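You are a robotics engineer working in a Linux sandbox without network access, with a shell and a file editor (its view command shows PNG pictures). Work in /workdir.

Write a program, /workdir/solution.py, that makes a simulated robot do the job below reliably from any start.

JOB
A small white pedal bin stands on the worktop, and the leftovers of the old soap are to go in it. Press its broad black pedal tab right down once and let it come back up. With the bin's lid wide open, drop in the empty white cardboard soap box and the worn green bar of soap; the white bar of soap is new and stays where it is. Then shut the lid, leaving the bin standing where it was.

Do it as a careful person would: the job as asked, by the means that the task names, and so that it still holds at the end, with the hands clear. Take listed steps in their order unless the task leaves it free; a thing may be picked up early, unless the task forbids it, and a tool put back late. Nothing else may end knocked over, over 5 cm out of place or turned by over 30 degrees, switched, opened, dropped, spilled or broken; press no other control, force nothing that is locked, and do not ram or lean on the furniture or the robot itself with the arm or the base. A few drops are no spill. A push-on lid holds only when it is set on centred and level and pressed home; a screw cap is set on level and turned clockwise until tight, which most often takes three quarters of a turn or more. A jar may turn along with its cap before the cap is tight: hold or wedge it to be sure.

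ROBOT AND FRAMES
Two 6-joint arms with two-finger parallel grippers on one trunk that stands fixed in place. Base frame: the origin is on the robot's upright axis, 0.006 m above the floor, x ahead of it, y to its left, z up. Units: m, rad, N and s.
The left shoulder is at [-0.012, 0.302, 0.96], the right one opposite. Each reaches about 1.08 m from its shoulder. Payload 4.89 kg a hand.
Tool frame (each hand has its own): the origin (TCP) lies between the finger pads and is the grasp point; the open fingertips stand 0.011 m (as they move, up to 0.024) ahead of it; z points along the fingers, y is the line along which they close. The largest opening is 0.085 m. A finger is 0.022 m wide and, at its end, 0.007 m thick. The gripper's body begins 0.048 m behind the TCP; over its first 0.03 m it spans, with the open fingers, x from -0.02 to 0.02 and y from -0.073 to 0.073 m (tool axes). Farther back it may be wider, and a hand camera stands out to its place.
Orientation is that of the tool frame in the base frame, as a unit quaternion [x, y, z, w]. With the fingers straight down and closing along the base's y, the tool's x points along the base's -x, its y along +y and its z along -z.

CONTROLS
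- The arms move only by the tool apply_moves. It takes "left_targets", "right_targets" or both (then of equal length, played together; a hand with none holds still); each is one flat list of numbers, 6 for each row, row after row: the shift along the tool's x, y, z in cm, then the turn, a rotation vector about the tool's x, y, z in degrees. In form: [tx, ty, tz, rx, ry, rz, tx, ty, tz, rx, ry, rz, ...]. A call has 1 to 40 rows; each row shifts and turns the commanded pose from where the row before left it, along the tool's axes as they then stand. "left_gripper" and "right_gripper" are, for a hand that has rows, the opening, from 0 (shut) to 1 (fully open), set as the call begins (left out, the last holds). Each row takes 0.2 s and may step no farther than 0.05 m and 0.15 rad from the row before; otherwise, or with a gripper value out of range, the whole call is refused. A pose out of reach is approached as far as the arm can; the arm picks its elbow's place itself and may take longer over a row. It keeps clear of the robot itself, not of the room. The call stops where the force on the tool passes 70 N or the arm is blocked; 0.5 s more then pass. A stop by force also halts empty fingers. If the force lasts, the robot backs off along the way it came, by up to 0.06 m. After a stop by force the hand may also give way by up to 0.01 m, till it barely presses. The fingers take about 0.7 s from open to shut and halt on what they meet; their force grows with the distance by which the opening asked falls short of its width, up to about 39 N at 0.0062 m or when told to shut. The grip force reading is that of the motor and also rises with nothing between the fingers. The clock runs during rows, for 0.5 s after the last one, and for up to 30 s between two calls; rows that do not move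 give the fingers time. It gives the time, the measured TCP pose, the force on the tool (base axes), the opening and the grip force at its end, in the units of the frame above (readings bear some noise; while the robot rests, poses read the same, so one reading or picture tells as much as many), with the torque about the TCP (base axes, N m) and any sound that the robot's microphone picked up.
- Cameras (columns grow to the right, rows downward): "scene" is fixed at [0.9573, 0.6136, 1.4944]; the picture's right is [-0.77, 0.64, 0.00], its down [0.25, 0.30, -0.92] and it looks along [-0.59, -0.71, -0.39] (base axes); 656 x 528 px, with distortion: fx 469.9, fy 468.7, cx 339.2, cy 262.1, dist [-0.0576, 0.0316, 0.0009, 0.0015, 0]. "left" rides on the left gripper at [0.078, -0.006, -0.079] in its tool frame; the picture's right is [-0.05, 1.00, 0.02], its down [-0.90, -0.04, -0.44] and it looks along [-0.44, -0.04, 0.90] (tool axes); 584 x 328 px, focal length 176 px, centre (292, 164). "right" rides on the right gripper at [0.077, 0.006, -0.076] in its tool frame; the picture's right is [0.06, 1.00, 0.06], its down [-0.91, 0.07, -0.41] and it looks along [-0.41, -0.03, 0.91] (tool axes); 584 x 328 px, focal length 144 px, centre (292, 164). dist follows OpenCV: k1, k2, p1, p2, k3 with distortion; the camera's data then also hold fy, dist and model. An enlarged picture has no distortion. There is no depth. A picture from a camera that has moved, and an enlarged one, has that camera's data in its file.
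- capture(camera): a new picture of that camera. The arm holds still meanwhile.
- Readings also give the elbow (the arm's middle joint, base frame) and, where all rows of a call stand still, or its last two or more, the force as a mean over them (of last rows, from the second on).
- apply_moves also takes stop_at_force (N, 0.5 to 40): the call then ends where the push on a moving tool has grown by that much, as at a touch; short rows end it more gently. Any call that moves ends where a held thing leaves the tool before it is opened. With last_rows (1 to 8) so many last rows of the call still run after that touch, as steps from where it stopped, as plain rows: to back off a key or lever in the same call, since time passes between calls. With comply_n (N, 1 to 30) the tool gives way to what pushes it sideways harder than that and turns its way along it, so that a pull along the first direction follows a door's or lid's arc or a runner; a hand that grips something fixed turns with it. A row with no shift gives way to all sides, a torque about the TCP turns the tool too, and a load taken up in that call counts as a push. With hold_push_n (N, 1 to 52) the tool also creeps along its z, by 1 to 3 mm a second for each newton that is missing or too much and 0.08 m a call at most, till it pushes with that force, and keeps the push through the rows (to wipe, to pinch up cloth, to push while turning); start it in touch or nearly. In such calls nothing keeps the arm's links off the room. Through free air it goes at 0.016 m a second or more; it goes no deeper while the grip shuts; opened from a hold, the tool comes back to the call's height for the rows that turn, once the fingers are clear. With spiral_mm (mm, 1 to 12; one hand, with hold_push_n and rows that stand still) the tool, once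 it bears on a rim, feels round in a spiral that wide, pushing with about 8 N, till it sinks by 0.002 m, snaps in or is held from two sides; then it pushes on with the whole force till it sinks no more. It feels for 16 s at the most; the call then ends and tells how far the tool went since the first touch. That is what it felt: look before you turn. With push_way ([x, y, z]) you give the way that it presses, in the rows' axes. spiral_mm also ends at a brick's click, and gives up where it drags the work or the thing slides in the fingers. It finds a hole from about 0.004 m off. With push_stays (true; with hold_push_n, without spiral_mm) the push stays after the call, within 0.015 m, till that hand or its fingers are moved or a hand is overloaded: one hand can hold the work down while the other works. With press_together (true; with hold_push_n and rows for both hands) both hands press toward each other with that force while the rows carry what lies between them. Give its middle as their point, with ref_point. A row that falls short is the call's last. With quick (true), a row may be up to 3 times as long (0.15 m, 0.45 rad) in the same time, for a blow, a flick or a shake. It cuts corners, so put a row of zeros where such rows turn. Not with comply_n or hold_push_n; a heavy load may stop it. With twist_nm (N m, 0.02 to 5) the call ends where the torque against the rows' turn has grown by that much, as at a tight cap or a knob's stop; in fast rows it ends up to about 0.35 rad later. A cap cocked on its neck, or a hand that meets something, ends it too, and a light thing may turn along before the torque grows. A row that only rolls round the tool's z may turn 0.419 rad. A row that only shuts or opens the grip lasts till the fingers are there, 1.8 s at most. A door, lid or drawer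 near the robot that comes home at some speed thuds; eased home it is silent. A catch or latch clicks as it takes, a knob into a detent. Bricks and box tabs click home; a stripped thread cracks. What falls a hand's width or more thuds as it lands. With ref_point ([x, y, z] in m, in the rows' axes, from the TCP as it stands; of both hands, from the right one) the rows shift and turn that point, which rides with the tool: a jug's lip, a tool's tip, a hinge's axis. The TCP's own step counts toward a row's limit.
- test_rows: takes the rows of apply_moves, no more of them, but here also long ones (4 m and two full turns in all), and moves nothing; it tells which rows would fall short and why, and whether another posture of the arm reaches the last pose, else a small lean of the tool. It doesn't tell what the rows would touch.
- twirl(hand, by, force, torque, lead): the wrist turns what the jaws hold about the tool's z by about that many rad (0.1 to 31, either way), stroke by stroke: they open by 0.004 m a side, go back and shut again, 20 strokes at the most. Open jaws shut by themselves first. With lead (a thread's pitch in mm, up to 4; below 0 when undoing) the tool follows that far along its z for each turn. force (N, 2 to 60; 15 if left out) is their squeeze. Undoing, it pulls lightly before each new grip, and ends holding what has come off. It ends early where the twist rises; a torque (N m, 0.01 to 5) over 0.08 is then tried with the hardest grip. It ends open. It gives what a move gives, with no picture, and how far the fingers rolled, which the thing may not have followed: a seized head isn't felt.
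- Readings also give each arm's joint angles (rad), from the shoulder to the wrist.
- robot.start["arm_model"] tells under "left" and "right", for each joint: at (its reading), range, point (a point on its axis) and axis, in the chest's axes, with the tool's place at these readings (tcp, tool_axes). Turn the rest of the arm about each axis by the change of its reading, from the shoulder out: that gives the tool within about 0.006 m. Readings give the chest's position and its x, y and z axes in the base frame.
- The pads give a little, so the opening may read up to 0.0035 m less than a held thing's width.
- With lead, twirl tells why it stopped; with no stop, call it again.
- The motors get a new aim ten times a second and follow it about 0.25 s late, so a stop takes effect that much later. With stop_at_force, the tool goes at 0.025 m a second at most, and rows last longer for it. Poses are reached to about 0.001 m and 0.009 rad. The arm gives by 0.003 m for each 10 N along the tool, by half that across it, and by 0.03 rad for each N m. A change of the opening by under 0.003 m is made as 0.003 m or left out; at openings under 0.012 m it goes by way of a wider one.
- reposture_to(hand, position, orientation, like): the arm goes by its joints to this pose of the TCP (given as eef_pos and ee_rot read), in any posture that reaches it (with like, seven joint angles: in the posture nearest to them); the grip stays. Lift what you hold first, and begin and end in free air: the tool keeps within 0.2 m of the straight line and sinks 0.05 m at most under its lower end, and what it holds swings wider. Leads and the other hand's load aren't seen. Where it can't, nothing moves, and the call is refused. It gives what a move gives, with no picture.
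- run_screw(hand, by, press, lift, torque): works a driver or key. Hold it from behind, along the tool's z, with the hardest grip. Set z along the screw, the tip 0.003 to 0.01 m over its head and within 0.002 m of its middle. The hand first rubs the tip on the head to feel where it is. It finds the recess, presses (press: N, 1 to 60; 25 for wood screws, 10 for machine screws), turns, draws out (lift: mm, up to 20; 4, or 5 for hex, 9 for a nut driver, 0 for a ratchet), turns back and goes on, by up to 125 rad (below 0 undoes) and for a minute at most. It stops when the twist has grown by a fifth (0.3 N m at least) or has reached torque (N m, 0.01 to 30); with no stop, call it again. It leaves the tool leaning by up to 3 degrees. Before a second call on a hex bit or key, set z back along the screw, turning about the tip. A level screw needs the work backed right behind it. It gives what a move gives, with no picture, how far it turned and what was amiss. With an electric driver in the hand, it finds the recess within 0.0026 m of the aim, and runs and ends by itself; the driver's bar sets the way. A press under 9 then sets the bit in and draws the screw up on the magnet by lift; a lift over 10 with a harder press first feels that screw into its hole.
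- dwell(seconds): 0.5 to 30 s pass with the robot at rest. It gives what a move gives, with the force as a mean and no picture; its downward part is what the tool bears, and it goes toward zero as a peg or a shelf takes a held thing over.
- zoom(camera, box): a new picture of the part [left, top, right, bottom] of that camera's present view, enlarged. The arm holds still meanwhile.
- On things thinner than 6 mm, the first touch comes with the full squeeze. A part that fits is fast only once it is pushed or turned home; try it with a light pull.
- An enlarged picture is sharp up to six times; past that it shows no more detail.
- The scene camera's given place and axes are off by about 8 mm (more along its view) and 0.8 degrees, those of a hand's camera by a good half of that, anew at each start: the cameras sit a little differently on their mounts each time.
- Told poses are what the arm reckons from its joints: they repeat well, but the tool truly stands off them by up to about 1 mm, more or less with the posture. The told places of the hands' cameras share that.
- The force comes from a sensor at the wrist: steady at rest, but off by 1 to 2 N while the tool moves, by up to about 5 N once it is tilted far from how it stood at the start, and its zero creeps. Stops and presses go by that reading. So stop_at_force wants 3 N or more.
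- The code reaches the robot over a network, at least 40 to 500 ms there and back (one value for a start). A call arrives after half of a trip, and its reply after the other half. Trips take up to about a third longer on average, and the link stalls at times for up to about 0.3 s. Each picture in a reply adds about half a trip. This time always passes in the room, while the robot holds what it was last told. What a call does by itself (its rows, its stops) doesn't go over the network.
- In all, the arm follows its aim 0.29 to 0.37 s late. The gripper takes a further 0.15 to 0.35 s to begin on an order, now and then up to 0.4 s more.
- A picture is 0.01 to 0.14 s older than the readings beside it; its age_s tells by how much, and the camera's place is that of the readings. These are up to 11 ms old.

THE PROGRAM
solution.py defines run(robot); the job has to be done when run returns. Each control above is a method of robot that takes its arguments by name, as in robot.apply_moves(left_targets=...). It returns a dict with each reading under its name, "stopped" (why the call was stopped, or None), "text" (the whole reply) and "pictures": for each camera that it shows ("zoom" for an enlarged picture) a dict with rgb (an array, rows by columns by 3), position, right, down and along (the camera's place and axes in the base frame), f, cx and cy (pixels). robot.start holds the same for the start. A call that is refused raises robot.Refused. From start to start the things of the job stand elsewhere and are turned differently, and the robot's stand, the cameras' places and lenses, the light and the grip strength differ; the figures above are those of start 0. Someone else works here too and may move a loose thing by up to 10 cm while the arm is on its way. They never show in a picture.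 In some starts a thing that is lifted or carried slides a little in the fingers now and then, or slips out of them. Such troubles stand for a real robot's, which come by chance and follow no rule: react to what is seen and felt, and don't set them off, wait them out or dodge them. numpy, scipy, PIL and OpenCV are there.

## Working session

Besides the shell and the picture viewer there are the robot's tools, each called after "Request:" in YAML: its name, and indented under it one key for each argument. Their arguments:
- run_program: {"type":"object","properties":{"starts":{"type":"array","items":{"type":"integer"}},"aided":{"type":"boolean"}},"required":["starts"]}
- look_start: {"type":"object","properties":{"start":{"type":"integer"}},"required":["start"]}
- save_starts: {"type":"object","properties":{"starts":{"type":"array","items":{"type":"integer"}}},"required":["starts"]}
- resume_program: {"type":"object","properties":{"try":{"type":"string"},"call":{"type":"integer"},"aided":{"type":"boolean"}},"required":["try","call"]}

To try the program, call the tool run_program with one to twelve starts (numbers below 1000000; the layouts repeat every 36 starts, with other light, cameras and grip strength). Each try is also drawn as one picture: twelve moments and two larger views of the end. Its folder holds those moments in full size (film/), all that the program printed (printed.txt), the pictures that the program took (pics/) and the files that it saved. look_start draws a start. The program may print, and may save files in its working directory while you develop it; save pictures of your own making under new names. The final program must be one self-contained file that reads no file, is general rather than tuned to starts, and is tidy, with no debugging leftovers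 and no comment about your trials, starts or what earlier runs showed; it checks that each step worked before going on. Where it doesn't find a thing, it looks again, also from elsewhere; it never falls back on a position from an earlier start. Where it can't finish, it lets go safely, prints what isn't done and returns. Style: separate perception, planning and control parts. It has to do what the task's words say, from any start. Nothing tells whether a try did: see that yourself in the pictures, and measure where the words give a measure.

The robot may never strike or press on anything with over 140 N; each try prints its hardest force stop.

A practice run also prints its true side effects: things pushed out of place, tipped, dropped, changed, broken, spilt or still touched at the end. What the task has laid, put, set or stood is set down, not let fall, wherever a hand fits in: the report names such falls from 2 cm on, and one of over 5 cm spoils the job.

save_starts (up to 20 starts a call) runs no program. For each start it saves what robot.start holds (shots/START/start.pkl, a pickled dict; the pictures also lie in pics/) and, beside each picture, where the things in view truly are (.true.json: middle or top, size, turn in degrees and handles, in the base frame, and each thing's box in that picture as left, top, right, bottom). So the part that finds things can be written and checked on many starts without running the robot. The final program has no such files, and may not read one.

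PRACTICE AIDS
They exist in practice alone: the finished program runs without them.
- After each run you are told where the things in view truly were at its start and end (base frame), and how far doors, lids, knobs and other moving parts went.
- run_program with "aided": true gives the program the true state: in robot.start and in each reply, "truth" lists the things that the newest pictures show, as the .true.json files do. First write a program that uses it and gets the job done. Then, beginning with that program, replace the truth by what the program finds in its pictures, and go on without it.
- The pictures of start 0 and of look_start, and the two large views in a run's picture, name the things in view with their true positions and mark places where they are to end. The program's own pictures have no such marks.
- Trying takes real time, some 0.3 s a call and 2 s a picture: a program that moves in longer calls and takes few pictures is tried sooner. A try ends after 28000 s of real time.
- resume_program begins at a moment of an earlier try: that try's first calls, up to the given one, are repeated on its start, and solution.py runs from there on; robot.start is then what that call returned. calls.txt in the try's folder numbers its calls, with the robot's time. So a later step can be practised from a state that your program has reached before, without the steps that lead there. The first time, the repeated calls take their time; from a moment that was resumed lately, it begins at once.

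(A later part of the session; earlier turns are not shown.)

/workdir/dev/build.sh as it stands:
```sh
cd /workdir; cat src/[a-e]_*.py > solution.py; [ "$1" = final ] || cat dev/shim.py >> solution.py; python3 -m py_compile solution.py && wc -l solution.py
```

```bash
cd /workdir; cat src/d_control.py src/e_job.py; cat dev/shim.py; cat dev/tr.sh
```

```text
# =============================================================================
# Control
# =============================================================================

# How far a hand goes in one row of 0.2 s; it turns by up to TURN_PER_METRE times that.
BRISK, STEADY, GENTLE, CREEPING = 0.04, 0.025, 0.005, 0.001
TURN_PER_METRE = 3.2
ROWS_PER_CALL = 40
TOUCH_FORCE = 5.0
NO_LOAD = np.zeros((0, 4))


def rows_along(pose_at, pace):
    """Rows for apply_moves along a way, given as origins and axes for shares from 0 to 1."""

    def rows(count):
        origins, axes = pose_at(np.linspace(0, 1, count + 1)[:, None])
        shifts = np.einsum("ni,nij->nj", np.diff(origins, axis=0), axes[:-1])
        return shifts, Rotation.from_matrix(np.swapaxes(axes[:-1], 1, 2) @ axes[1:]).as_rotvec()

    longest_shift, longest_turn = (np.linalg.norm(part, axis=1).max() for part in rows(30))
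    shifts, turns = rows(1 + int(30 * max(longest_shift / pace, longest_turn / TURN_PER_METRE / max(pace, 0.02))))
    return np.hstack([shifts * 100, turns / DEGREE])


def straight_rows(start, end, pace):
    spin = Rotation.from_matrix(start.axes.T @ end.axes).as_rotvec()
    return rows_along(lambda shares: (start.origin + shares * (end.origin - start.origin),
                                      start.axes @ Rotation.from_rotvec(shares * spin).as_matrix()), pace)


class Hands:
    """The robot's arms, grippers and hand cameras, addressed in the base frame.

    The methods that move return why they were stopped, or None.
    """

    def __init__(self, robot):
        self.robot = robot
        self.readings = robot.start
        self.loads = dict.fromkeys(HANDS, NO_LOAD)
        self.first_views = {hand: View(robot.start["pictures"][hand]) for hand in HANDS}
        self.first_tools = {hand: self.tool(hand) for hand in HANDS}
        self.camera_shifts = dict.fromkeys(HANDS, np.zeros(3))

    def tool(self, hand):
        return Frame(np.array(self.readings[f"{hand}_eef_pos"]),
                     Rotation.from_quat(self.readings[f"{hand}_ee_rot"]).as_matrix())

    def opening(self, hand):
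        return float(np.clip(self.readings[f"{hand}_width"], 0, FULL_OPENING))

    def grips(self, hand):
        return self.readings[f"{hand}_finger_force"] > 2.0 and self.opening(hand) > 0.01

    def arm(self, hand):
        joints = np.delete(self.readings[f"{hand}_joint angles"], 2)  # the third reading is no joint
        return Arm(hand, joints, self.opening(hand), self.loads[hand])

    def _play(self, hand, rows, **options):
        for batch in np.array_split(rows, -(-len(rows) // ROWS_PER_CALL)):
            self.readings = self.robot.apply_moves(**{f"{hand}_targets": batch.ravel().tolist()}, **options)
            if self.readings["stopped"]:
                break
        return self.readings["stopped"]

    def move(self, hand, poses, pace=STEADY, **options):
        """Go through the poses in straight lines."""
        legs = itertools.pairwise([self.tool(hand), *poses])
        return self._play(hand, np.vstack([straight_rows(*leg, pace) for leg in legs]), **options)

    def feel(self, hand, poses):
        """Go through the poses slowly, and stop at a touch."""
        return self.move(hand, poses, GENTLE, stop_at_force=TOUCH_FORCE)

    def shift(self, hand, by, pace=STEADY, **options):
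        return self.move(hand, [self.tool(hand).shifted(by)], pace, **options)

    def travel(self, hand, postures):
        """Go through the postures by even joint motions, pausing at each so that no corner is cut."""
        arm, pace = self.arm(hand), STEADY if len(self.loads[hand]) else BRISK
        rows = []
        for start, end in itertools.pairwise(postures):
            rows += [rows_along(lambda shares: arm.pose(start + shares * (end - start)), pace), np.zeros((1, 6))]
        return self._play(hand, np.vstack(rows))

    def set_opening(self, hand, opening):
        if abs(opening - self.opening(hand)) > 0.002:
            self._play(hand, np.zeros((6, 6)), **{f"{hand}_gripper": float(opening / FULL_OPENING)})

    def release(self, hand):
        self.set_opening(hand, loose_opening(self.opening(hand)))
        self.loads[hand] = NO_LOAD

    def wait(self, seconds):
        self.readings = self.robot.dwell(seconds=seconds)

    def view(self, hand, points=None, mask_arms=True):
        """A new picture from a hand's camera, enlarged to take in just these points if any are given."""
        tool, first = self.tool(hand), self.first_views[hand]
        low, high = np.zeros(2), first.size
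        if points is not None:
            pixels = first.project(self.first_tools[hand].world(tool.local(points)))
            low = np.clip(pixels.min(axis=0), 0, first.size - 60)
            high = np.clip(pixels.max(axis=0), low + 60, first.size)
        picture = self.robot.zoom(camera=hand, box=[int(edge) for edge in (*low, *high)])["pictures"]["zoom"]
        view = View(picture, tool.axes @ self.camera_shifts[hand])
        for arm in map(self.arm, HANDS if mask_arms else ()):
            view.mask_spheres(*arm.spheres(arm.joints))
        return view

    def calibrate_camera(self, hand):
        tool = self.tool(hand)
        fingers = tool.world(grid((-0.02, 0.025), (-0.06, 0.06), (-0.02, 0.02)))
        shift = measure_camera_shift(self.view(hand, fingers, mask_arms=False), tool, self.opening(hand))
        if shift.score > 0.33:
            self.camera_shifts[hand] = self.camera_shifts[hand] + shift.frame.origin


# =============================================================================
# The job
# =============================================================================

SURVEY_PLACES = ((0.48, 0.33, 1.34), (0.58, 0.24, 1.38), (0.40, 0.20, 1.36))  # of the left hand
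WORKTOP_HEIGHTS = np.arange(0.79, 0.90, 0.015)
LEAST_BIN_SCORE, LEAST_JUG_SCORE, LEAST_ITEM_SCORE, LEAST_SHADED_SCORE = 0.3, 0.3, 0.55, 0.3


class DeadEnd(Setback):
    """A setback after which another try would be in vain."""


def persist(step, tries):
    """Do a step, beginning it anew after a setback."""
    for _ in range(tries - 1):
        try:
            return step()
        except DeadEnd:
            raise
        except Setback as setback:
            print(f"Trying again, as {setback}.")
    return step()


def expect(condition, complaint, kind=Setback):
    if not condition:
        raise kind(complaint)


def nearer_hand(place):
    return "left" if place[1] > 0 else "right"


class Job:
    def __init__(self, robot):
        self.hands = Hands(robot)
        self.scene = None
        self.last_seen = {}
        self.fallen = set()

    # ---- Getting about ----

    def planner(self, hand):
        return Planner(self.scene, self.hands.arm(hand), self.hands.arm(OTHER[hand]))

    def go_to(self, plan):
        """Travel to the first pose of a plan."""
        if sweep(plan.way[-1] - plan.way[0]) > 0.006:
            stopped = self.hands.travel(plan.hand, plan.way)
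            expect(not stopped, f"the {plan.hand} arm was stopped ({stopped})")

    def look_at(self, hand, target, distance, side=UP, freedom=20):
        """Bring a hand's camera to a good place to see a target, if there is one."""
        with contextlib.suppress(NoRoom):
            self.go_to(choose(self.planner(hand).look(target, distance, side, freedom), "look"))

    def stand_by(self, *hands):
        for hand in hands:
            with contextlib.suppress(NoRoom):
                self.go_to(choose(self.planner(hand).stand_by(), "stand by"))

    # ---- Looking ----

    def survey(self):
        """Find the bin, the worktop and what lies on it."""
        for place in SURVEY_PLACES:
            for hand in HANDS:
                self.hands.set_opening(hand, FULL_OPENING)
                pose = Frame(np.multiply(place, [1, SIDE[hand], 1]), turn(UP, np.pi) @ FINGERS_DOWN)
                expect(not self.hands.move(hand, [pose], BRISK), f"the {hand} arm is blocked")
                self.hands.calibrate_camera(hand)
            wide = [self.hands.view(hand) for hand in HANDS]
            rough = find_bin(wide, WORKTOP_HEIGHTS, 0.0).frame
            close = [self.hands.view(hand, rough.world(bin_bounds(0.0))) for hand in HANDS]
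            found = refine_bin(close, rough, 0.0, free_height=True)
            if found.score >= LEAST_BIN_SCORE:
                self.scene = Scene(*find_worktop(wide, found.frame.origin[2]), found.frame)
                return self.note_loose_things()
        raise Setback("the bin is nowhere to be seen")

    def note_loose_things(self):
        halves = [self.view_worktop(hand, self.scene.worktop.world([0.24, 0.36 * SIDE[hand], 0]), (0.27, 0.36))
                  for hand in HANDS]
        for item in (BOX, SOAP):
            sightings = [item.find(*half, self.scene.height, tumbled=False) for half in halves]
            self.last_seen[item] = best_of(sightings, LEAST_ITEM_SCORE)
        box, jugs = self.last_seen[BOX], [find_jug(*half, self.scene.height) for half in halves]
        jugs = [jug.frame for jug in jugs if jug.score >= LEAST_JUG_SCORE]
        self.scene = replace(self.scene, jugs=tuple(jug for jug in jugs if not box or jug.distance(box.frame) > 0.09))

    def view_worktop(self, hand, spot, reach):
        """A view of the worktop round a spot, with the bin masked, and that region."""
        region = region_round(spot, reach)
        view = self.hands.view(hand, grid(*region, [self.scene.height]))
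        mask_bin(view, self.scene.bin, self.scene.lid_angle)
        return view, region

    def bin_has_moved(self, hand):
        """Check the bin's place in a hand's present view, and take note of a new one."""
        known, lid_angle = self.scene.bin, self.scene.lid_angle

        def fit(frame):
            return refine_bin([self.hands.view(hand, frame.world(bin_bounds(lid_angle)))], frame, lid_angle)

        def elsewhere(frame):
            return frame.distance(known) > 0.016 or frame.angle(known) > 0.12

        found = fit(known)
        if found.score < LEAST_BIN_SCORE or elsewhere(found.frame):
            found = best_of([found, fit(find_bin([self.hands.view(hand)], [self.scene.height], lid_angle).frame)])
        moved = found.score >= LEAST_BIN_SCORE and elsewhere(found.frame)
        if moved:
            self.scene = replace(self.scene, bin=found.frame)
        return moved

    def lid_angle(self, hand):
        """Measure the lid's angle in a hand's present view, and take note of it."""
        angle = measure_lid(self.hands.view(hand, self.scene.bin.world(bin_bounds(LID_WIDE_OPEN))), self.scene.bin)
        expect(angle is not None, "the lid can't be made out")
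        self.scene = replace(self.scene, lid_angle=LID_WIDE_OPEN if angle > LID_STAYS else max(angle, 0.0))
        return angle

    def sight(self, hand, item, spot, reach, least=LEAST_ITEM_SCORE):
        """The item, if a hand's present view shows it near a spot."""
        found = item.find(*self.view_worktop(hand, spot, reach), self.scene.height, tumbled=item in self.fallen)
        return best_of([found], least)

    def look_for(self, hand, item, spot, distance, side=UP):
        """Go to look at the worktop round a spot; the item, if it is there."""
        self.stand_by(OTHER[hand])
        self.hands.set_opening(hand, FULL_OPENING)
        self.look_at(hand, spot, distance, side)
        return self.sight(hand, item, spot, distance / 2)

    def search(self, item, near, reach=np.inf, sides=(UP,)):
        """Look over the worktop piece by piece for an item, beginning near a place."""
        spots = np.vstack([self.scene.worktop.world(grid((0.13, 0.38), (-0.54, -0.27, 0.0, 0.27, 0.54), [0])),
                           self.scene.bin.world(circle(0.17, 0, 5))])
        spots = spots[np.linalg.norm(spots - self.scene.bin.origin, axis=1) > 0.16]
        distances = np.hypot(*(spots - near)[:, :2].T)
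        for side, spot in itertools.product(sides, spots[np.argsort(distances)][np.sort(distances) < reach]):
            if found := self.look_for(nearer_hand(spot), item, spot, 0.46, side):
                return found
        return None

    def seen_in_bin(self, hand, item):
        floor = self.scene.bin.world(0.04 * UP)
        self.stand_by(OTHER[hand])
        self.look_at(hand, floor, 0.4, UP, 8)
        return item.in_bin(self.hands.view(hand, floor + circle(BIN_RADIUS + 0.005, 0)), self.scene.bin)

    # ---- Opening ----

    def reach_for_pedal(self):
        """Bring one hand just over the pedal, with the other watching the lid; the plans for what follows."""
        self.stand_by(*HANDS)
        press, watch, swing, check = plan_opening(map(self.planner, HANDS))
        self.hands.set_opening(press.hand, 0.0)
        self.go_to(press)
        self.go_to(watch)
        hover, over = press.poses[:2]
        if self.bin_has_moved(watch.hand) or self.hands.feel(press.hand, [over]) or self.bin_has_moved(watch.hand):
            self.hands.move(press.hand, [hover])
            raise Setback("the pedal isn't free where it was seen")
        return press, swing, check

    def press_to_stop(self, press):
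        """Press the pedal until it gives no more and the lid is up, which also tells the worktop's exact height."""
        hand, bottom = press.hand, press.poses[-1]
        self.hands.move(hand, [bottom.shifted(0.007 * UP)], CREEPING, stop_at_force=40)
        stalls = 0
        for _ in range(16):
            before = self.hands.tool(hand).origin[2]
            self.hands.shift(hand, -0.0016 * UP, CREEPING)
            height = self.hands.tool(hand).origin[2]
            error = height - bottom.origin[2]
            if before - height < 0.0007 and error < 0.009:
                if self.lid_angle(OTHER[hand]) > LID_ON_PEDAL - 5 * DEGREE * (1 + stalls):
                    self.scene = self.scene.raised(error)
                    return
                stalls += 1
            if error < -0.009 or stalls > 2:
                break
        expect(self.lid_angle(OTHER[hand]) > LID_ON_PEDAL - 5 * DEGREE, "the pedal didn't go right down")

    def swing_back(self, swing, check):
        """Push the lid, which rests on a finger, back until it stays."""
        clear, off, *lifting = swing.poses[:-len(PUSHES)]
        self.go_to(check)
        try:
            for push in swing.poses[-len(PUSHES):]:
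                self.hands.feel(swing.hand, [lifting[-1], push])
                self.hands.wait(1.0)
                self.hands.move(swing.hand, lifting[-1:], GENTLE)
                self.hands.wait(6.0)
                if self.lid_angle(check.hand) > LID_STAYS:
                    return
        finally:
            self.hands.move(swing.hand, [off, clear])
        raise Setback("the lid doesn't stay open")

    def open_lid(self):
        """Press the pedal once, take the raised lid over, let the pedal up and swing the lid back."""
        press, swing, check = persist(self.reach_for_pedal, 4)
        try:
            self.press_to_stop(press)
            self.hands.set_opening(swing.hand, 0.0)
            self.go_to(swing)
            self.hands.feel(swing.hand, swing.poses[1:3])
            expect(self.hands.tool(swing.hand).distance(swing.poses[2]) < 0.023, "the finger can't get under the lid")
        finally:
            self.hands.move(press.hand, press.poses[1:2], GENTLE)
            self.hands.move(press.hand, press.poses[:1])
        self.swing_back(swing, check)

    # ---- Throwing away ----

    def hand_for(self, thing):
        """The hand on the thing's side of the bin, unless only the other one can take it."""
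        hand = nearer_hand(thing.frame.origin - self.scene.bin.origin)
        return next((each for each in (hand, OTHER[hand]) if self.planner(each).alone().grasp(thing)), hand)

    def nudge(self, item, thing):
        """Slide an item that the fingers can't get round out into the open."""
        self.stand_by(*HANDS)
        nudge = choose([plan for hand in HANDS for plan in self.planner(hand).nudge(thing)], f"get at {item.name}")
        self.hands.set_opening(nudge.hand, 0.0)
        self.go_to(nudge)
        self.hands.feel(nudge.hand, nudge.poses[1:3])
        self.hands.shift(nudge.hand, nudge.poses[3].origin - nudge.poses[2].origin)

    def hover_over(self, item):
        """Bring a hand over the item, following it if it has been moved; the plan to grasp it."""
        near, checked = self.scene.bin.origin, None
        for _ in range(6):
            guess = self.last_seen[item] or self.search(item, near, sides=(UP, UP - 0.7 * AHEAD))
            expect(guess, f"{item.name} is nowhere to be seen", DeadEnd)
            hand, near = self.hand_for(guess), guess.frame.origin
            thing = self.last_seen[item] = self.look_for(hand, item, near, 0.36)
            if not thing or thing.frame.distance(guess.frame) > 0.04:
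                continue
            grasps = self.planner(hand).grasp(thing)
            if not grasps:
                self.nudge(item, thing)
                continue
            grasp = choose(grasps, f"grasp {item.name}")
            self.hands.set_opening(hand, grasp.planner.arm.opening)
            self.go_to(grasp)
            under_hand = self.sight(hand, item, thing.frame.origin, 0.12, LEAST_SHADED_SCORE)
            if any(other and thing.agrees_with(other) for other in (under_hand, checked)):
                return grasp
            checked = thing
        raise Setback(f"{item.name} can't be made out from close by")

    def pick_up(self, item):
        grasp = self.hover_over(item)
        hand, thing = grasp.hand, self.last_seen[item]
        hover, halfway, held = grasp.poses
        width = 2 * thing.half[1]
        self.hands.feel(hand, [halfway, held])
        if self.hands.tool(hand).distance(held) < 0.005:
            self.hands.set_opening(hand, width - item.squeeze)
        if not (self.hands.grips(hand) and self.hands.opening(hand) < width + 0.005):
            self.hands.set_opening(hand, grasp.planner.arm.opening)
            self.hands.move(hand, [hover])
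            raise Setback(f"the fingers didn't close on {item.name}")
        self.hands.loads[hand] = load_spheres(thing, self.hands.tool(hand))
        return grasp

    def drop_in(self, hand):
        """Carry the load over the bin's mouth and let it go there; False if it has slipped out."""
        if not self.hands.grips(hand):
            return False
        drop = choose(self.planner(hand).drop(), "reach over the bin")
        self.go_to(drop)
        expect(not self.bin_has_moved(OTHER[hand]), "the bin has been moved")
        self.hands.feel(hand, drop.poses[1:])
        held = self.hands.grips(hand)
        self.hands.release(hand)
        self.hands.move(hand, drop.poses[:1])
        return held

    def let_go(self, grasp):
        """Open the hand; what it still holds is first set down where it was taken."""
        hand = grasp.hand
        if self.hands.grips(hand):
            self.go_to(choose([replace(grasp, planner=self.planner(hand))], "put the load back"))
            self.hands.feel(hand, grasp.poses[1:])
        self.hands.release(hand)
        if self.hands.tool(hand).origin[2] < grasp.poses[0].origin[2] - 0.01:
            self.hands.move(hand, grasp.poses[:1])

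    def throw_away(self, item):
        grasp = self.pick_up(item)
        hand = grasp.hand
        try:
            self.hands.move(hand, grasp.poses[:1])
            dropped_in = persist(lambda: self.drop_in(hand), 4)
        finally:
            if len(self.hands.loads[hand]):
                self.let_go(grasp)
        parted = self.hands.tool(hand).origin
        self.fallen.add(item)
        if np.hypot(*self.scene.bin.local(parted)[:2]) < 0.2 and self.seen_in_bin(hand, item):
            return
        self.last_seen[item] = self.search(item, parted, 0.3)
        expect(dropped_in and not self.last_seen[item], f"{item.name} didn't land in the bin")

    # ---- Shutting ----

    def shut_lid(self):
        """Tip the lid forward past its balance, from where it sinks shut on its damper."""
        self.stand_by(*HANDS)
        angles = np.linspace(LID_WIDE_OPEN, LID_ON_PEDAL, 4)
        swing = choose([plan for hand in HANDS for plan in self.planner(hand).swing(angles)], "reach behind the lid")
        self.hands.set_opening(swing.hand, 0.0)
        self.go_to(swing)
        expect(not self.bin_has_moved(OTHER[swing.hand]), "the bin has been moved")
        self.hands.feel(swing.hand, swing.poses[1:])
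        self.hands.move(swing.hand, swing.poses[1::-1])
        self.hands.wait(3.0)
        self.go_to(choose(self.planner(swing.hand).watch_lid(), "watch the lid"))
        expect(self.lid_angle(swing.hand) < 5 * DEGREE, "the lid didn't shut")


def run(robot):
    job = Job(robot)
    steps = [("find the bin", job.survey, 1),
             ("press the pedal and open the lid wide", job.open_lid, 1),
             ("drop the soap box in", functools.partial(job.throw_away, BOX), 6),
             ("drop the green soap in", functools.partial(job.throw_away, SOAP), 6),
             ("shut the lid", job.shut_lid, 3)]
    for index, (_, step, tries) in enumerate(steps):
        try:
            persist(step, tries)
        except (Setback, robot.Refused) as trouble:
            print(f"Stopping, as {trouble}. Not done: {', '.join(name for name, *_ in steps[index:])}.")
            return
    print("The soap box and the green soap are in the bin, and its lid is shut.")


# ---- DEV SHIM ----
import pickle, sys, time, copy
_T={};_LOG=[];_J=[None];_F=open('trace.txt','w')
def _p(*a):print(*a,file=_F,flush=True)
def _truth(r):
    for t in r.get('truth') or []:
        n=t['name']
        if n=='bar of soap' and t.get('size',[0])[0]>0.083:n='white soap'
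        _T[n]=t
def _stack():
    f=sys._getframe(2);o=[]
    while f and f.f_code.co_name not in('persist','run'):
        if f.f_code.co_name[0] not in '_<':o.append(f.f_code.co_name)
        f=f.f_back
    return '<'.join(o[:3])
class _R:
    def __init__(s,r):s._r=r;s.start=r.start;s.Refused=r.Refused;_truth(r.start)
    def __getattr__(s,n):
        def f(**k):
            r=getattr(s._r,n)(**k);_truth(r)
            if n=='apply_moves':
                h='left' if 'left_targets' in k else 'right'
                _p('%.1f'%r['time_s'],h[0],_stack(),len(k[h+'_targets'])//6,r[h+'_eef_pos'],'F',r[h+'_contact_force'],'w',r[h+'_width'],r[h+'_finger_force'],r['stopped'] or '',r.get('heard') or '')
            return r
        return f
_view=Hands.view
def view(self,hand,*a,**k):
    v=_view(self,hand,*a,**k);_LOG.append(dict(view=v,tag=_stack(),hand=hand,truth=copy.deepcopy(_T),scene=_J[0].scene,tool=self.tool(hand),opening=self.opening(hand)));return v
Hands.view=view
_init=Job.__init__
def _i(self,robot):_J[0]=self;_init(self,robot)
Job.__init__=_i
_ml=measure_lid
def measure_lid(v,f):
    a=_ml(v,f);_p('   LID',a and round(a/DEGREE,1),'true',_T.get('pedal bin lid',{}).get('now'),'pedal',_T.get('pedal',{}).get('now'),'binerr',_T.get('pedal bin') and np.round((f.origin-[*_T['pedal bin']['centre'][:2],_T['pedal bin']['foot_top_z'][0]])*1000,1));return a
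_sb=Job.seen_in_bin
def _seen(self,hand,item):
    r=_sb(self,hand,item);_p('   AREA',r);return r
Job.seen_in_bin=_seen
_run=run
def _plain(o):
    if isinstance(o,(View,Scene,Frame)):return {'cls':type(o).__name__,**{k:(v.astype('u1') if k=='usable' else _plain(v)) for k,v in vars(o).items() if k in('rgb','eye','axes','focal','centre','usable') or not isinstance(o,View)}}
    return o
def run(robot):
    try:_run(_R(robot))
    finally:
        pickle.dump([{k:_plain(v) for k,v in e.items()} for e in _LOG],open('views.pkl','wb'));print('cpu',round(time.process_time()),'pics',len(_LOG))
_sg=Job.sight
def _sight(self,hand,item,spot,reach,least=LEAST_ITEM_SCORE):
    s=_sg(self,hand,item,spot,reach,-9);t=_T.get('empty soap box' if item is BOX else 'bar of soap')
    _p('   SIGHT',item.name,s and ('%.2f'%s.score,s.frame.origin.round(3).tolist(),round(np.arctan2(*s.frame.axes[1::-1,0])/DEGREE),float(s.half[2])),'true',t and (t['centre'],t['yaw']%180,t['tilt']));return best_of([s],least)
Job.sight=_sight
for d in "$@"; do echo "== $d"; grep -E "SIGHT|AREA|LID|stopped|left the" $d/trace.txt | sed 's/binerr.*//; s/the soap box/box/; s/the green soap/soap/; s/, /,/g; s/  */ /g; s/the force on the tool changed by as much.*/TOUCH/' | cut -c1-170 | awk '/LID|AREA/{printf "%s;",$0;next}{print}'; echo; done
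```

```bash
cd /workdir; cat src/b_perception.py
```

```text
# =============================================================================
# Perception
# =============================================================================

STRONG_EDGE, FAINT_EDGE = 0.35, 0.05  # steps in log brightness: black on white, clear on white
TINT_EDGE = 0.02  # step in the log of red over blue: the cool white of card on the warm white worktop


@dataclass(frozen=True)
class Outline:
    """Short straight pieces of a thing's edges.

    A piece that is `signed` runs clockwise round something dark in the picture;
    of the others it isn't known which side is the brighter.
    """

    ends: np.ndarray
    signed: np.ndarray

    @classmethod
    def along(cls, polyline, spacing, signed):
        run = np.r_[0, np.cumsum(np.linalg.norm(np.diff(polyline, axis=0), axis=1))]
        stations = np.linspace(0, run[-1], max(1, round(run[-1] / spacing)) + 1)
        points = np.column_stack([np.interp(stations, run, column) for column in np.transpose(polyline)])
        return cls(np.stack([points[:-1], points[1:]], axis=1), np.full(len(points) - 1, signed))

    @classmethod
    def joined(cls, outlines):
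        return cls(np.concatenate([o.ends for o in outlines]), np.concatenate([o.signed for o in outlines]))

    @property
    def middles(self):
        return self.ends.mean(axis=1)

    def without(self, hidden):
        return Outline(self.ends[~hidden], self.signed[~hidden])


@dataclass(frozen=True)
class Sighting:
    """Where a thing was seen, and how well (0 to 1) it matched."""

    frame: Frame
    score: float
    half: np.ndarray = None  # of a loose thing: half its length, width and height as it lies

    def agrees_with(self, other):
        """Whether a loose thing, whose two ends look alike, lies the same in both."""
        return self.frame.distance(other.frame) < 0.02 and abs(self.frame.axes[:, 0] @ other.frame.axes[:, 1]) < 0.2


def best_of(sightings, least=-np.inf):
    return max((s for s in sightings if s and s.score >= least), key=lambda s: s.score, default=None)


class View:
    """A picture without distortion, and the camera that took it."""

    def __init__(self, picture, shift=0.0):
        self.rgb = picture["rgb"]
        self.size = np.array(self.rgb.shape[1::-1])
        self.eye = np.asarray(picture["position"], float) + shift
        self.axes = np.column_stack([picture["right"], picture["down"], picture["along"]])
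        self.focal = picture["f"]
        self.centre = np.array([picture["cx"], picture["cy"]]) - 0.5
        self.brightness = np.log(self.rgb.mean(axis=2, dtype=np.float32) + 8)
        self.white = np.percentile(self.brightness, 85)
        self.usable = np.pad(np.ones(self.size[::-1] - 4, np.float32), 2)
        self._slopes = {}

    def mask(self, points):
        """Leave out the part of the picture that a convex thing covers."""
        points = points[self.depth(points) > 0.004]
        if len(points) > 2:
            cv2.fillConvexPoly(self.usable, cv2.convexHull(np.round(self.project(points)).astype(np.int32)), 0)
            self._slopes.clear()

    def mask_spheres(self, centres, radii):
        for centre, radius in zip(centres, radii):
            if self.depth(centre) > 0.01 and np.linalg.norm(centre - self.eye) > 1.8 * radius:
                self.mask(centre + circle(1.1 * radius, 0, 12) @ facing(centre - self.eye).T)

    def depth(self, points):
        return (points - self.eye) @ self.axes[:, 2]

    def project(self, points):
        seen = (points - self.eye) @ self.axes
        return self.centre + self.focal * seen[..., :2] / np.maximum(seen[..., 2:], 1e-3)

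    def on_level(self, pixels, height):
        """Where the rays through these pixels meet the level plane at this height."""
        rays = (pixels - self.centre) / self.focal @ self.axes[:, :2].T + self.axes[:, 2]
        return self.eye + rays * (height - self.eye[2]) / np.minimum(rays[..., 2:], -1e-3)

    @staticmethod
    def sample(image, pixels):
        return ndimage.map_coordinates(image, [pixels[..., 1], pixels[..., 0]], order=1)

    def shows(self, points):
        return (self.sample(self.usable, self.project(points)) > 0.5) & (self.depth(points) > 0.01)

    def darkness(self, points):
        """For those of the points that are in view: 0 on white things, even shaded ones, up to 1 on black ones."""
        shade = self.white - self.sample(self.brightness, self.project(points[self.shows(points)]))
        return ramp(shade, 0.5, 0.9)

    def slopes(self, blur):
        """The brightness gradient, scaled to read the height of a sharp step."""
        if blur not in self._slopes:
            smooth = cv2.GaussianBlur(self.brightness, (0, 0), blur)
            self._slopes[blur] = [cv2.Sobel(smooth, -1, dx, 1 - dx) * (0.31 * blur) * self.usable for dx in (1, 0)]
        return self._slopes[blur]

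    def support(self, ends, signed, blur, step):
        """How well (-1 to 1) the picture shows an edge along each piece."""
        pixels = self.project(ends)
        start, run = pixels[..., :1, :], pixels[..., 1:, :] - pixels[..., :1, :]
        stations = start + run * np.linspace(0.06, 0.94, 8)[:, None]
        dx, dy = (self.sample(slope, stations) for slope in self.slopes(blur))
        along = unit(run + 1e-9)
        across = ((dx * along[..., 1] - dy * along[..., 0]) / np.sqrt(step ** 2 + dx ** 2 + dy ** 2)).mean(axis=-1)
        return np.where(signed, across, np.abs(across))

    def weights(self, outline):
        """Each piece's share of the outline's length in the picture; less if little of the outline is in view."""
        shown = self.shows(outline.middles)
        lengths = shown * np.linalg.norm(np.diff(self.project(outline.ends), axis=1)[:, 0], axis=1)
        return lengths / max(lengths.sum(), 60.0) * min(1.0, 2 * shown.sum() / max(len(shown), 1))

    def match(self, outline, blur, step):
        return float(self.support(outline.ends, outline.signed, blur, step) @ self.weights(outline))

    def silhouette(self, points):
        """The closed line round a convex part, clockwise in the picture."""
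        order = cv2.convexHull(self.project(points).astype(np.float32), returnPoints=False)[:, 0]
        return points[np.r_[order, order[0]]]

    def colours(self):
        """The colours as fractions of the picture's white, which the worktop or the bin supplies."""
        colours = cv2.GaussianBlur(self.rgb.astype(np.float32), (0, 0), 1.2)
        low, high = np.percentile(self.brightness, [70, 97])
        return colours / np.median(colours[(self.brightness >= low) & (self.brightness <= high)], axis=0)


def climb(score, steps, halvings=3):
    """The offset from zero at which `score`, which takes many offsets at once, peaks."""
    moves = np.unique(grid(*[(0, -step, step) for step in steps]), axis=0)
    moves = moves[np.argsort(np.count_nonzero(moves, axis=1), kind="stable")]
    offset = np.zeros(len(steps))
    for _ in range(halvings):
        for _ in range(4):
            best = int(np.argmax(score(offset + moves)))
            offset = offset + moves[best]
            if best == 0:
                break
        moves = moves / 2
    return offset


def align(view, outline_of, frame, step, slack, free_height=False):
    """Slide and turn a thing, known to about `slack`, until its outline lies on the picture's edges."""
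    outline = outline_of(view, frame)
    if not view.weights(outline).any():
        return Sighting(frame, 0.0)
    middle = np.average(outline.middles, axis=0, weights=view.weights(outline))
    pixel = view.depth(middle) / view.focal
    slides = facing(middle - view.eye if free_height else UP).T

    def score(offsets, blur):
        spins = Rotation.from_rotvec(offsets[:, 3:] * UP).as_matrix()
        ends = np.einsum("nij,pej->npei", spins, outline.ends - frame.origin)
        ends += (frame.origin + offsets[:, :3] @ slides)[:, None, None]
        return view.support(ends, outline.signed, blur, step) @ view.weights(outline)

    coarse = 2.2 if slack < 15 * pixel else 4.0
    trials = grid(*[np.linspace(-slack, slack, 13)] * 2, [0], [0])
    frame = frame.shifted(trials[np.argmax(score(trials, coarse)), :3] @ slides)
    for blur in (coarse, 2.2, 1.3):
        offset = climb(functools.partial(score, blur=blur), blur * pixel * np.array([0.5, 0.5, 1.5 * free_height, 7]))
        frame = Frame(frame.origin + offset[:3] @ slides, turn(UP, offset[3]) @ frame.axes)
        outline = outline_of(view, frame)
    return Sighting(frame, view.match(outline, 1.3, step))


def ramp(values, zero_at, one_at):
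    return np.clip((values - zero_at) / (one_at - zero_at), 0, 1)


def greyness(view):
    """1 where a picture is white or grey, 0 where it is coloured."""
    return ramp(np.ptp(view.colours, axis=-1) / (view.colours.mean(axis=-1) + 0.05), 0.24, 0.14)


def region_round(spot, reach):
    """A region is an x range and a y range."""
    return np.column_stack([spot[:2] - reach, spot[:2] + reach])


def within(points, region):
    return ((points[..., :2] >= region[:, 0]) & (points[..., :2] <= region[:, 1])).all(axis=-1)


def peaks(scores, spread, count):
    """Flat indices of the highest local maxima."""
    tops = np.flatnonzero(scores == ndimage.maximum_filter(scores, spread))
    return tops[np.argsort(-scores.ravel()[tops])[:count]]


# ---- The hand's camera ----

PAD_EDGES = np.array([  # of the open finger on the tool's +y side, y counted from the pad's face
    [(-0.011, 0, -0.026), (-0.011, 0, 0.006)], [(-0.008, 0, 0.011), (0.008, 0, 0.011)],
    [(0.011, 0, 0.006), (0.011, 0.0065, 0.006)], [(0.011, 0, 0.006), (0.011, 0, -0.030)],
    [(0.011, 0, -0.030), (0.011, 0.0065, -0.030)]])


def measure_camera_shift(view, tool, opening):
    """How far the camera truly sits from its told place (tool axes), from how it sees the open fingers."""
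    outline = Outline.joined([Outline.along(tool.world(edge[::side] * [1, side, 1]), 0.008, True)
                              for side in (1, -1) for edge in PAD_EDGES + [0, opening / 2, 0]])
    weights = view.weights(outline)

    def score(shifts, blur):
        return view.support(outline.ends - (shifts @ view.axes.T)[:, None, None], True, blur, STRONG_EDGE) @ weights

    across = np.arange(-0.016, 0.0161, 0.002)
    trials = grid(across, across, np.arange(-0.030, 0.0301, 0.003))
    shift = trials[np.argmax(score(trials, 4.0))]
    for blur in (2.2, 1.3):
        shift = shift + climb(lambda offsets: score(shift + offsets, blur), [0.0008] * 3)
    return Sighting(Frame(tool.axes.T @ view.axes @ shift, np.eye(3)), float(score(shift[None], 1.3)[0]))


# ---- The worktop ----

def brightening(views, lines):
    """How consistently the pictures get brighter from each line of points to the next."""
    total = 0.0
    for view in views:
        pixels = view.project(lines)
        slope = ndimage.gaussian_filter1d(view.sample(view.brightness, pixels), 1.5, axis=0, order=1)
        total += (np.tanh(8 * slope) * ndimage.minimum_filter1d(view.sample(view.usable, pixels), 15, axis=0)).mean(axis=1)
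    return total


def find_worktop(views, height):
    """The middle of the worktop's front edge, with x toward the back wall, and its depth and half its width."""
    yaws, xs, ys = np.arange(-25, 25.1, 0.5) * DEGREE, np.arange(0.2, 1.35, 0.004), np.arange(-1.1, 1.1, 0.004)
    across = grid(xs, np.linspace(-0.55, 0.55, 45), [0]).reshape(len(xs), -1, 3)
    rises = np.array([brightening(views, Frame.level(height * UP, yaw).world(across)) for yaw in yaws])
    row, front = np.unravel_index(np.argmax(rises * (xs < 0.65)), rises.shape)
    back = np.argmin(rises[row] * (xs > xs[front] + 0.6))
    edge = Frame.level(xs[front] * heading(yaws[row]) + height * UP, yaws[row])
    rises = brightening(views, edge.world(ys[:, None, None] * LEFTWARD + np.linspace(0.02, 0.3, 15)[:, None] * AHEAD))
    right, left = ys[np.argmax(rises * (ys < -0.6))], ys[np.argmin(rises * (ys > 0.6))]
    return edge.shifted(edge.axes[:, 1] * (left + right) / 2), xs[back] - xs[front], (left - right) / 2


# ---- The bin ----

LID_SURFACE = np.vstack([circle(BIN_RADIUS, LID_BOTTOM)] + [
    circle(BIN_RADIUS * np.cos(rise), LID_SHOULDER + (LID_TOP - LID_SHOULDER) * np.sin(rise))
    for rise in np.arange(0, 1.5, 0.2)])
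BIN_PARTS = [("rings", np.vstack([circle(BIN_RADIUS, BAND_HEIGHT), circle(BIN_RADIUS, RIM_HEIGHT)])),
             ("rings", np.vstack([circle(BIN_RADIUS, 0), circle(BIN_RADIUS, FOOT_HEIGHT)])),
             ("pedal", rounded(PEDAL, 0.01)), ("hinge", corners(HINGE_BLOCK)),
             ("dome", LID_SURFACE), ("dome", circle(BIN_RADIUS, LID_BOTTOM)), ("tab", rounded(LID_TAB, 0.005))]
BLACK_ON_BODY = np.vstack([grid((0.108, 0.122, 0.136), np.linspace(-0.034, 0.034, 5), [PEDAL[1, 2]]),
                           grid([HINGE_BLOCK[0, 0]], np.linspace(-0.025, 0.025, 4), (0.205, 0.215))])
BLACK_ON_LID = grid((0.101, 0.108), np.linspace(-0.027, 0.027, 5), LID_TAB[:, 2])
WHITE_ON_LID = np.vstack([circle(radius, level, 8) for radius in (0.02, 0.05) for level in (LID_BOTTOM - 0.001, 0.25)])


def bin_bounds(lid_angle):
    """Points round the bin and all that its lid sweeps up to this angle, with some room to spare."""
    upright = Frame(np.zeros(3), np.eye(3))
    lids = [lid_frame(upright, angle).world(circle(0.13, LID_SHOULDER)) for angle in np.linspace(0, lid_angle, 3)]
    return np.vstack([circle(0.16, 0.0), *lids])


def mask_bin(view, frame, lid_angle):
    view.mask(frame.world(np.vstack([circle(BIN_RADIUS + 0.003, level) for level in (0, RIM_HEIGHT)])))
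    for name, points in BIN_PARTS:
        padded = (points[:, None] + circle(0.003, 0, 4)).reshape(-1, 3)
        view.mask((lid_frame(frame, lid_angle) if name in ("dome", "tab") else frame).world(padded))


def behind_bin(points, eye, frame, lid_angle):
    lid = lid_frame(frame, lid_angle)
    return (behind_cylinder(frame.local(points), frame.local(eye), WALL_RADIUS - 0.0012, 0, RIM_HEIGHT)
            | behind_block(frame.local(points), frame.local(eye), PEDAL + [[0.003, 0.003, 0], [-0.003, -0.003, 0]])
            | behind_cylinder(lid.local(points), lid.local(eye), BIN_RADIUS - 0.001, LID_BOTTOM, LID_SHOULDER)
            | behind_cylinder(lid.local(points), lid.local(eye), 0.085, LID_SHOULDER, 0.246)
            | behind_block(lid.local(points), lid.local(eye), LID_TAB + [[0.002, 0.002, 0], [-0.002, -0.002, 0]]))


def bin_outline(view, frame, lid_angle, parts=("rings", "dome", "pedal", "hinge", "tab")):
    """The visible edges of these parts; all but the lid's dome are black."""
    lid = lid_frame(frame, lid_angle)
    lines = [(view.silhouette((lid if name in ("dome", "tab") else frame).world(points)), name != "dome")
             for name, points in BIN_PARTS if name in parts]
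    if "rings" in parts:
        lines.append((view.silhouette(frame.world(circle(WALL_RADIUS, FOOT_HEIGHT)))[::-1], True))
    if "rings" in parts and lid_angle > LID_ON_PEDAL / 2:
        lines.append((view.silhouette(frame.world(circle(MOUTH_RADIUS + 0.002, RIM_HEIGHT))), True))
    outline = Outline.joined([Outline.along(line, 0.012, signed) for line, signed in lines])
    return outline.without(behind_bin(outline.middles, view.eye, frame, lid_angle))


def wrong_tones(view, frame, lid_angle):
    """How many of some points that should be black look white, and the other way round."""
    lid = lid_frame(frame, lid_angle)
    black, white = (view.darkness(points[~behind_bin(points, view.eye, frame, lid_angle)]) for points in
                    (np.vstack([frame.world(BLACK_ON_BODY), lid.world(BLACK_ON_LID)]), lid.world(WHITE_ON_LID)))
    return (1 - black).sum() + white.sum()


def propose_bins(views, heights, count=3):
    """Places where a white drum seems to stand between two black rings."""
    xs, ys = np.arange(0.3, 0.95, 0.006), np.arange(-0.5, 0.5, 0.006)
    places = grid(xs, ys, heights)
    scores = np.zeros(len(places))
    for view in views:
        lines = cv2.morphologyEx(view.brightness, cv2.MORPH_BLACKHAT, np.ones((9, 9), np.uint8))
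        lines = cv2.GaussianBlur(np.minimum(lines, 0.7), (0, 0), 1.5) * view.usable
        dark = np.clip(view.white - 0.5 - view.brightness, 0, 0.7) * view.usable
        bearing = np.arctan2(*(view.eye - places)[:, 1::-1].T)
        near_side = places[:, None] + BIN_RADIUS * heading(bearing[:, None] + np.linspace(-1.0, 1.0, 9))

        def mean_at(image, level):
            return view.sample(image, view.project(near_side + level * UP)).mean(axis=1)

        scores += mean_at(lines, FOOT_HEIGHT / 2) + mean_at(lines, (BAND_HEIGHT + RIM_HEIGHT) / 2)
        scores -= np.mean([mean_at(2 * lines + dark, level) for level in (0.09, 0.16)], axis=0)
    return places[peaks(scores.reshape(len(xs), len(ys), -1), 9, count)]


def refine_bin(views, frame, lid_angle, free_height=False):
    """The mean of what the views that show the bin well make of a guess."""
    outline_of = functools.partial(bin_outline, lid_angle=lid_angle)
    fits = [align(view, outline_of, frame, STRONG_EDGE, 0.015, free_height) for view in views]
    best = best_of(fits)
    agreeing = [fit.frame for fit in fits if fit is best or fit.score >= 0.7 * best.score
                and fit.frame.distance(best.frame) < 0.025 and fit.frame.angle(best.frame) < 0.15]
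    mean = Frame(np.mean([each.origin for each in agreeing], axis=0),
                 Rotation.from_matrix([each.axes for each in agreeing]).mean().as_matrix())
    return Sighting(mean, np.mean([fit.score - 0.01 * wrong_tones(view, fit.frame, lid_angle)
                                   for view, fit in zip(views, fits)]))


def find_bin(views, heights, lid_angle):
    """Find the bin's rings, then the turn that best puts pedal, tab and hinge on what is black."""

    def evidence(frame):
        outlines = [bin_outline(view, frame, lid_angle, ("pedal", "hinge", "tab")) for view in views]
        return sum(view.support(outline.ends, True, 2.2, STRONG_EDGE).sum() - wrong_tones(view, frame, lid_angle)
                   for view, outline in zip(views, outlines))

    guesses = [max((Frame.level(place, yaw) for yaw in np.arange(0, 360, 6) * DEGREE), key=evidence)
               for place in propose_bins(views, heights)]
    return best_of(refine_bin(views, guess, lid_angle, len(heights) > 1) for guess in guesses)


def measure_lid(view, frame):
    """The lid's angle, or None where the picture doesn't tell."""

    def score(angle, blur):
        outline = bin_outline(view, frame, angle, ("dome", "tab"))
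        return view.match(outline, blur, STRONG_EDGE / 2) - 0.02 * wrong_tones(view, frame, angle)

    for _ in range(2):
        rough = max(np.arange(0, 98, 2) * DEGREE, key=lambda angle: score(angle, 4.0))
        body = functools.partial(bin_outline, lid_angle=rough, parts=("rings", "hinge"))
        frame = Frame(align(view, body, frame, STRONG_EDGE, 0.012, free_height=True).frame.origin, frame.axes)
    fine = max(rough + np.arange(-3, 3.1, 0.5) * DEGREE, key=lambda angle: score(angle, 2.2))
    return fine if view.match(bin_outline(view, frame, fine, ("dome", "tab")), 2.2, STRONG_EDGE / 2) > 0.25 else None


# ---- The soap box ----

CELL = 0.002  # of a picture that is redrawn on a level plane


def rectangle_scores(shade, plainness, usable, half):
    """For each cell, how well a plain rectangle there (half sides in cells) has the shade rise beyond every side."""
    sides = []
    for axis, order in enumerate(((1, 0), (0, 1))):
        rise = np.tanh(4 * ndimage.gaussian_filter(shade, 1.3, order=order)) * (usable > 0.99)
        edge = ndimage.uniform_filter1d(rise, int(1.8 * half[1 - axis]), axis=1 - axis)
        sides += [np.roll(sign * edge, -sign * round(half[axis]), axis) for sign in (1, -1)]
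    weakest = np.min([cv2.dilate(side, np.ones((7, 5), np.uint8)) for side in sides], axis=0)
    return (np.mean(sides, axis=0) + weakest) / 2 * ndimage.uniform_filter(plainness, (1.4 * half).astype(int)) ** 2


def cell_blur(view, height):
    return max(0.7, 0.5 * CELL * view.focal / (view.eye[2] - height))


def find_block(view, shade, plainness, region, height, half):
    """The best match for the upper face of a block that rests at this height."""
    layers = cv2.GaussianBlur(np.dstack([shade, plainness, view.usable]), (0, 0), cell_blur(view, height))
    reach = np.ptp(region, axis=1).max() / 2 + half.max()
    steps = np.arange(-reach, reach, CELL)
    cells = grid(steps, steps, [0]).reshape(len(steps), -1, 3)
    sightings = []
    for yaw in np.arange(0, 180, 3) * DEGREE:
        points = Frame.level([*region.mean(axis=1), height + 2 * half[2]], yaw).world(cells)
        patch = cv2.remap(layers, view.project(points).astype(np.float32), None, cv2.INTER_LINEAR)
        scores = rectangle_scores(*cv2.split(patch), half[:2] / CELL) * within(points, region)
        best = np.unravel_index(np.argmax(scores), scores.shape)
        sightings.append(Sighting(Frame.level(points[best] - half[2] * UP, yaw), scores[best], half))
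    return best_of(sightings)


def find_box(view, region, height, tumbled):
    """Find the box by its cooler white, which shadows don't hide.  Once tumbled, it may rest on any side."""
    red, _, blue = np.moveaxis(np.log(view.colours + 0.05), -1, 0)
    fine, coarse = (cv2.GaussianBlur(view.brightness, (0, 0), scale * cell_blur(view, height)) for scale in (1.5, 3))
    plainness = greyness(view) * ramp(view.colours.mean(axis=-1), 0.25, 0.7) * ramp(np.abs(fine - coarse), 0.016, 0.008)
    fits = [find_block(view, (red - blue) / TINT_EDGE, plainness, region, height, half)
            for half in BOX_RESTS[:None if tumbled else 1]]
    return best_of([fits[0]] + [replace(fit, score=0.8 * fit.score) for fit in fits[1:]])


def box_in_bin(view, frame):
    """Whether the box shows light against the bin's dark floor."""
    floor = frame.world(FOOT_HEIGHT * UP)
    shade = (cv2.GaussianBlur(view.brightness, (0, 0), 6 * cell_blur(view, floor[2])) - view.brightness) / (STRONG_EDGE / 3)
    return find_block(view, shade, view.usable, region_round(floor, 0.05), floor[2], BOX_RESTS[0]).score > 0.48


# ---- The green soap ----

def green_mask(view):
    red, green, blue = np.moveaxis(view.colours, -1, 0)
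    mask = (green > red + 0.055) & (green > blue + 0.04) & (view.usable > 0)
    return cv2.morphologyEx(mask.astype(np.uint8), cv2.MORPH_OPEN, np.ones((3, 3), np.uint8))


def find_soap(view, region, height, tumbled):
    """The green patch in a region of the worktop that best has the soap's size."""
    sightings = []
    for contour in cv2.findContours(green_mask(view), cv2.RETR_EXTERNAL, cv2.CHAIN_APPROX_SIMPLE)[0]:
        hull = cv2.convexHull(contour)
        if cv2.contourArea(contour) < max(40, 0.7 * cv2.contourArea(hull)):
            continue
        rim = view.on_level(hull[:, 0].astype(float), height + SOAP_HALF[2])
        moments = cv2.moments(rim[:, :2].astype(np.float32) * 1000)
        middle = np.array([moments["m10"], moments["m01"]]) / max(moments["m00"], 1e-9) / 1000
        yaw = np.arctan2(2 * moments["mu11"], moments["mu20"] - moments["mu02"]) / 2
        frame = Frame.level([*middle, height + SOAP_HALF[2]], yaw)
        misfit = np.abs(np.ptp(frame.local(rim), axis=0)[:2] / (2 * SOAP_HALF[:2]) - 1).max()
        if within(middle, region):
            sightings.append(Sighting(frame, 1 - 2 * misfit, SOAP_HALF))
    return best_of(sightings)


def soap_in_bin(view, frame):
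    """Whether enough green shows through the bin's mouth."""
    at_rim = frame.local(view.on_level(np.argwhere(green_mask(view))[:, ::-1], frame.origin[2] + RIM_HEIGHT))
    count = np.count_nonzero(np.hypot(at_rim[:, 0], at_rim[:, 1]) < MOUTH_RADIUS - 0.012)
    return count * (view.depth(frame.world(FOOT_HEIGHT * UP)) / view.focal) ** 2 > 5e-4


# ---- The jug ----

def jug_outline(view, frame):
    """The rim, the foot and the flanks, which all show, as the jug is clear."""
    rim, foot = frame.world(circle(JUG_RADIUS, JUG_HEIGHT)), frame.world(circle(JUG_FOOT_RADIUS, 0))
    return Outline.joined([Outline.along(view.silhouette(points), 0.018, False) for points in (rim, np.vstack([rim, foot]))])


def find_jug(view, region, height):
    """The best match for the jug.  Its outline keeps its shape over each small square of the region."""
    offsets = grid(*[np.arange(-0.018, 0.02, 0.004)] * 2, [0])
    red, _, blue = np.moveaxis(view.colours, -1, 0)
    watery = greyness(view) * ramp(np.abs(blue / (red + 0.01) - 1.09), 0.08, 0.04) * ramp(blue, 0.2, 0.4) * ramp(blue, 1.1, 0.8)
    guesses = []
    for place in grid(*(np.arange(low, high + 0.04, 0.04) for low, high in region), [height]):
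        outline = jug_outline(view, Frame.level(place, 0.0))
        inside = place + offsets[:, None] + np.vstack([circle(0.025, level, 6) for level in (0.02, 0.05)])
        scores = view.support(outline.ends + offsets[:, None, None], False, 2.2, FAINT_EDGE) @ view.weights(outline)
        scores *= view.sample(watery * view.usable, view.project(inside)).mean(axis=1)
        guesses.append(Sighting(Frame.level(place + offsets[scores.argmax()], 0.0), scores.max()))
    return best_of(guesses)


# ---- The things to throw away ----

@dataclass(frozen=True, eq=False)
class Item:
    """How a thing is recognised and held."""

    name: str
    squeeze: float  # by which the opening asked falls short of its width
    find: Callable
    in_bin: Callable


BOX = Item("the soap box", 0.003, find_box, box_in_bin)
SOAP = Item("the green soap", 0.004, find_soap, soap_in_bin)
```

```bash
cd /workdir; bash dev/build.sh; cat /tmp/p1 /tmp/p2; ls /tmp/bash_jobs.1000/f6636913bbae; ps aux | grep t5 | head; ls runs 2>/dev/null | tail -5; ls
```

```text
1646 solution.py
124: 0.68 0.11   89 press l c1.0 swing c0.3 t60
143: 0.69 -0.02   55 press l c1.1 swing c0.5 t20
211: 0.56 -0.11   51 press l c1.1 swing c0.3 t29
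217: 0.68 0.04   56 press l c1.0 swing c0.8 t39
218: 0.66 0.06   49 press l c1.2 swing c1.3 t22
223: 0.61 0.03  -67 press r c1.0 swing c0.3 t20
228: 0.60 -0.02  -78 press r c1.1 swing c0.3 t46
236: 0.58 0.10   84 press l c1.1 swing c0.5 t19
pid
stderr
stdout
waiter
agent     4055  0.0  0.0   4320  2664 ?        S    02:31   0:00 grep t5
012_start10
012_start3
012_start6
012_start8
012_start9
__pycache__
dev
pics
runs
shots
solution.py
src
src_v1
start0
```

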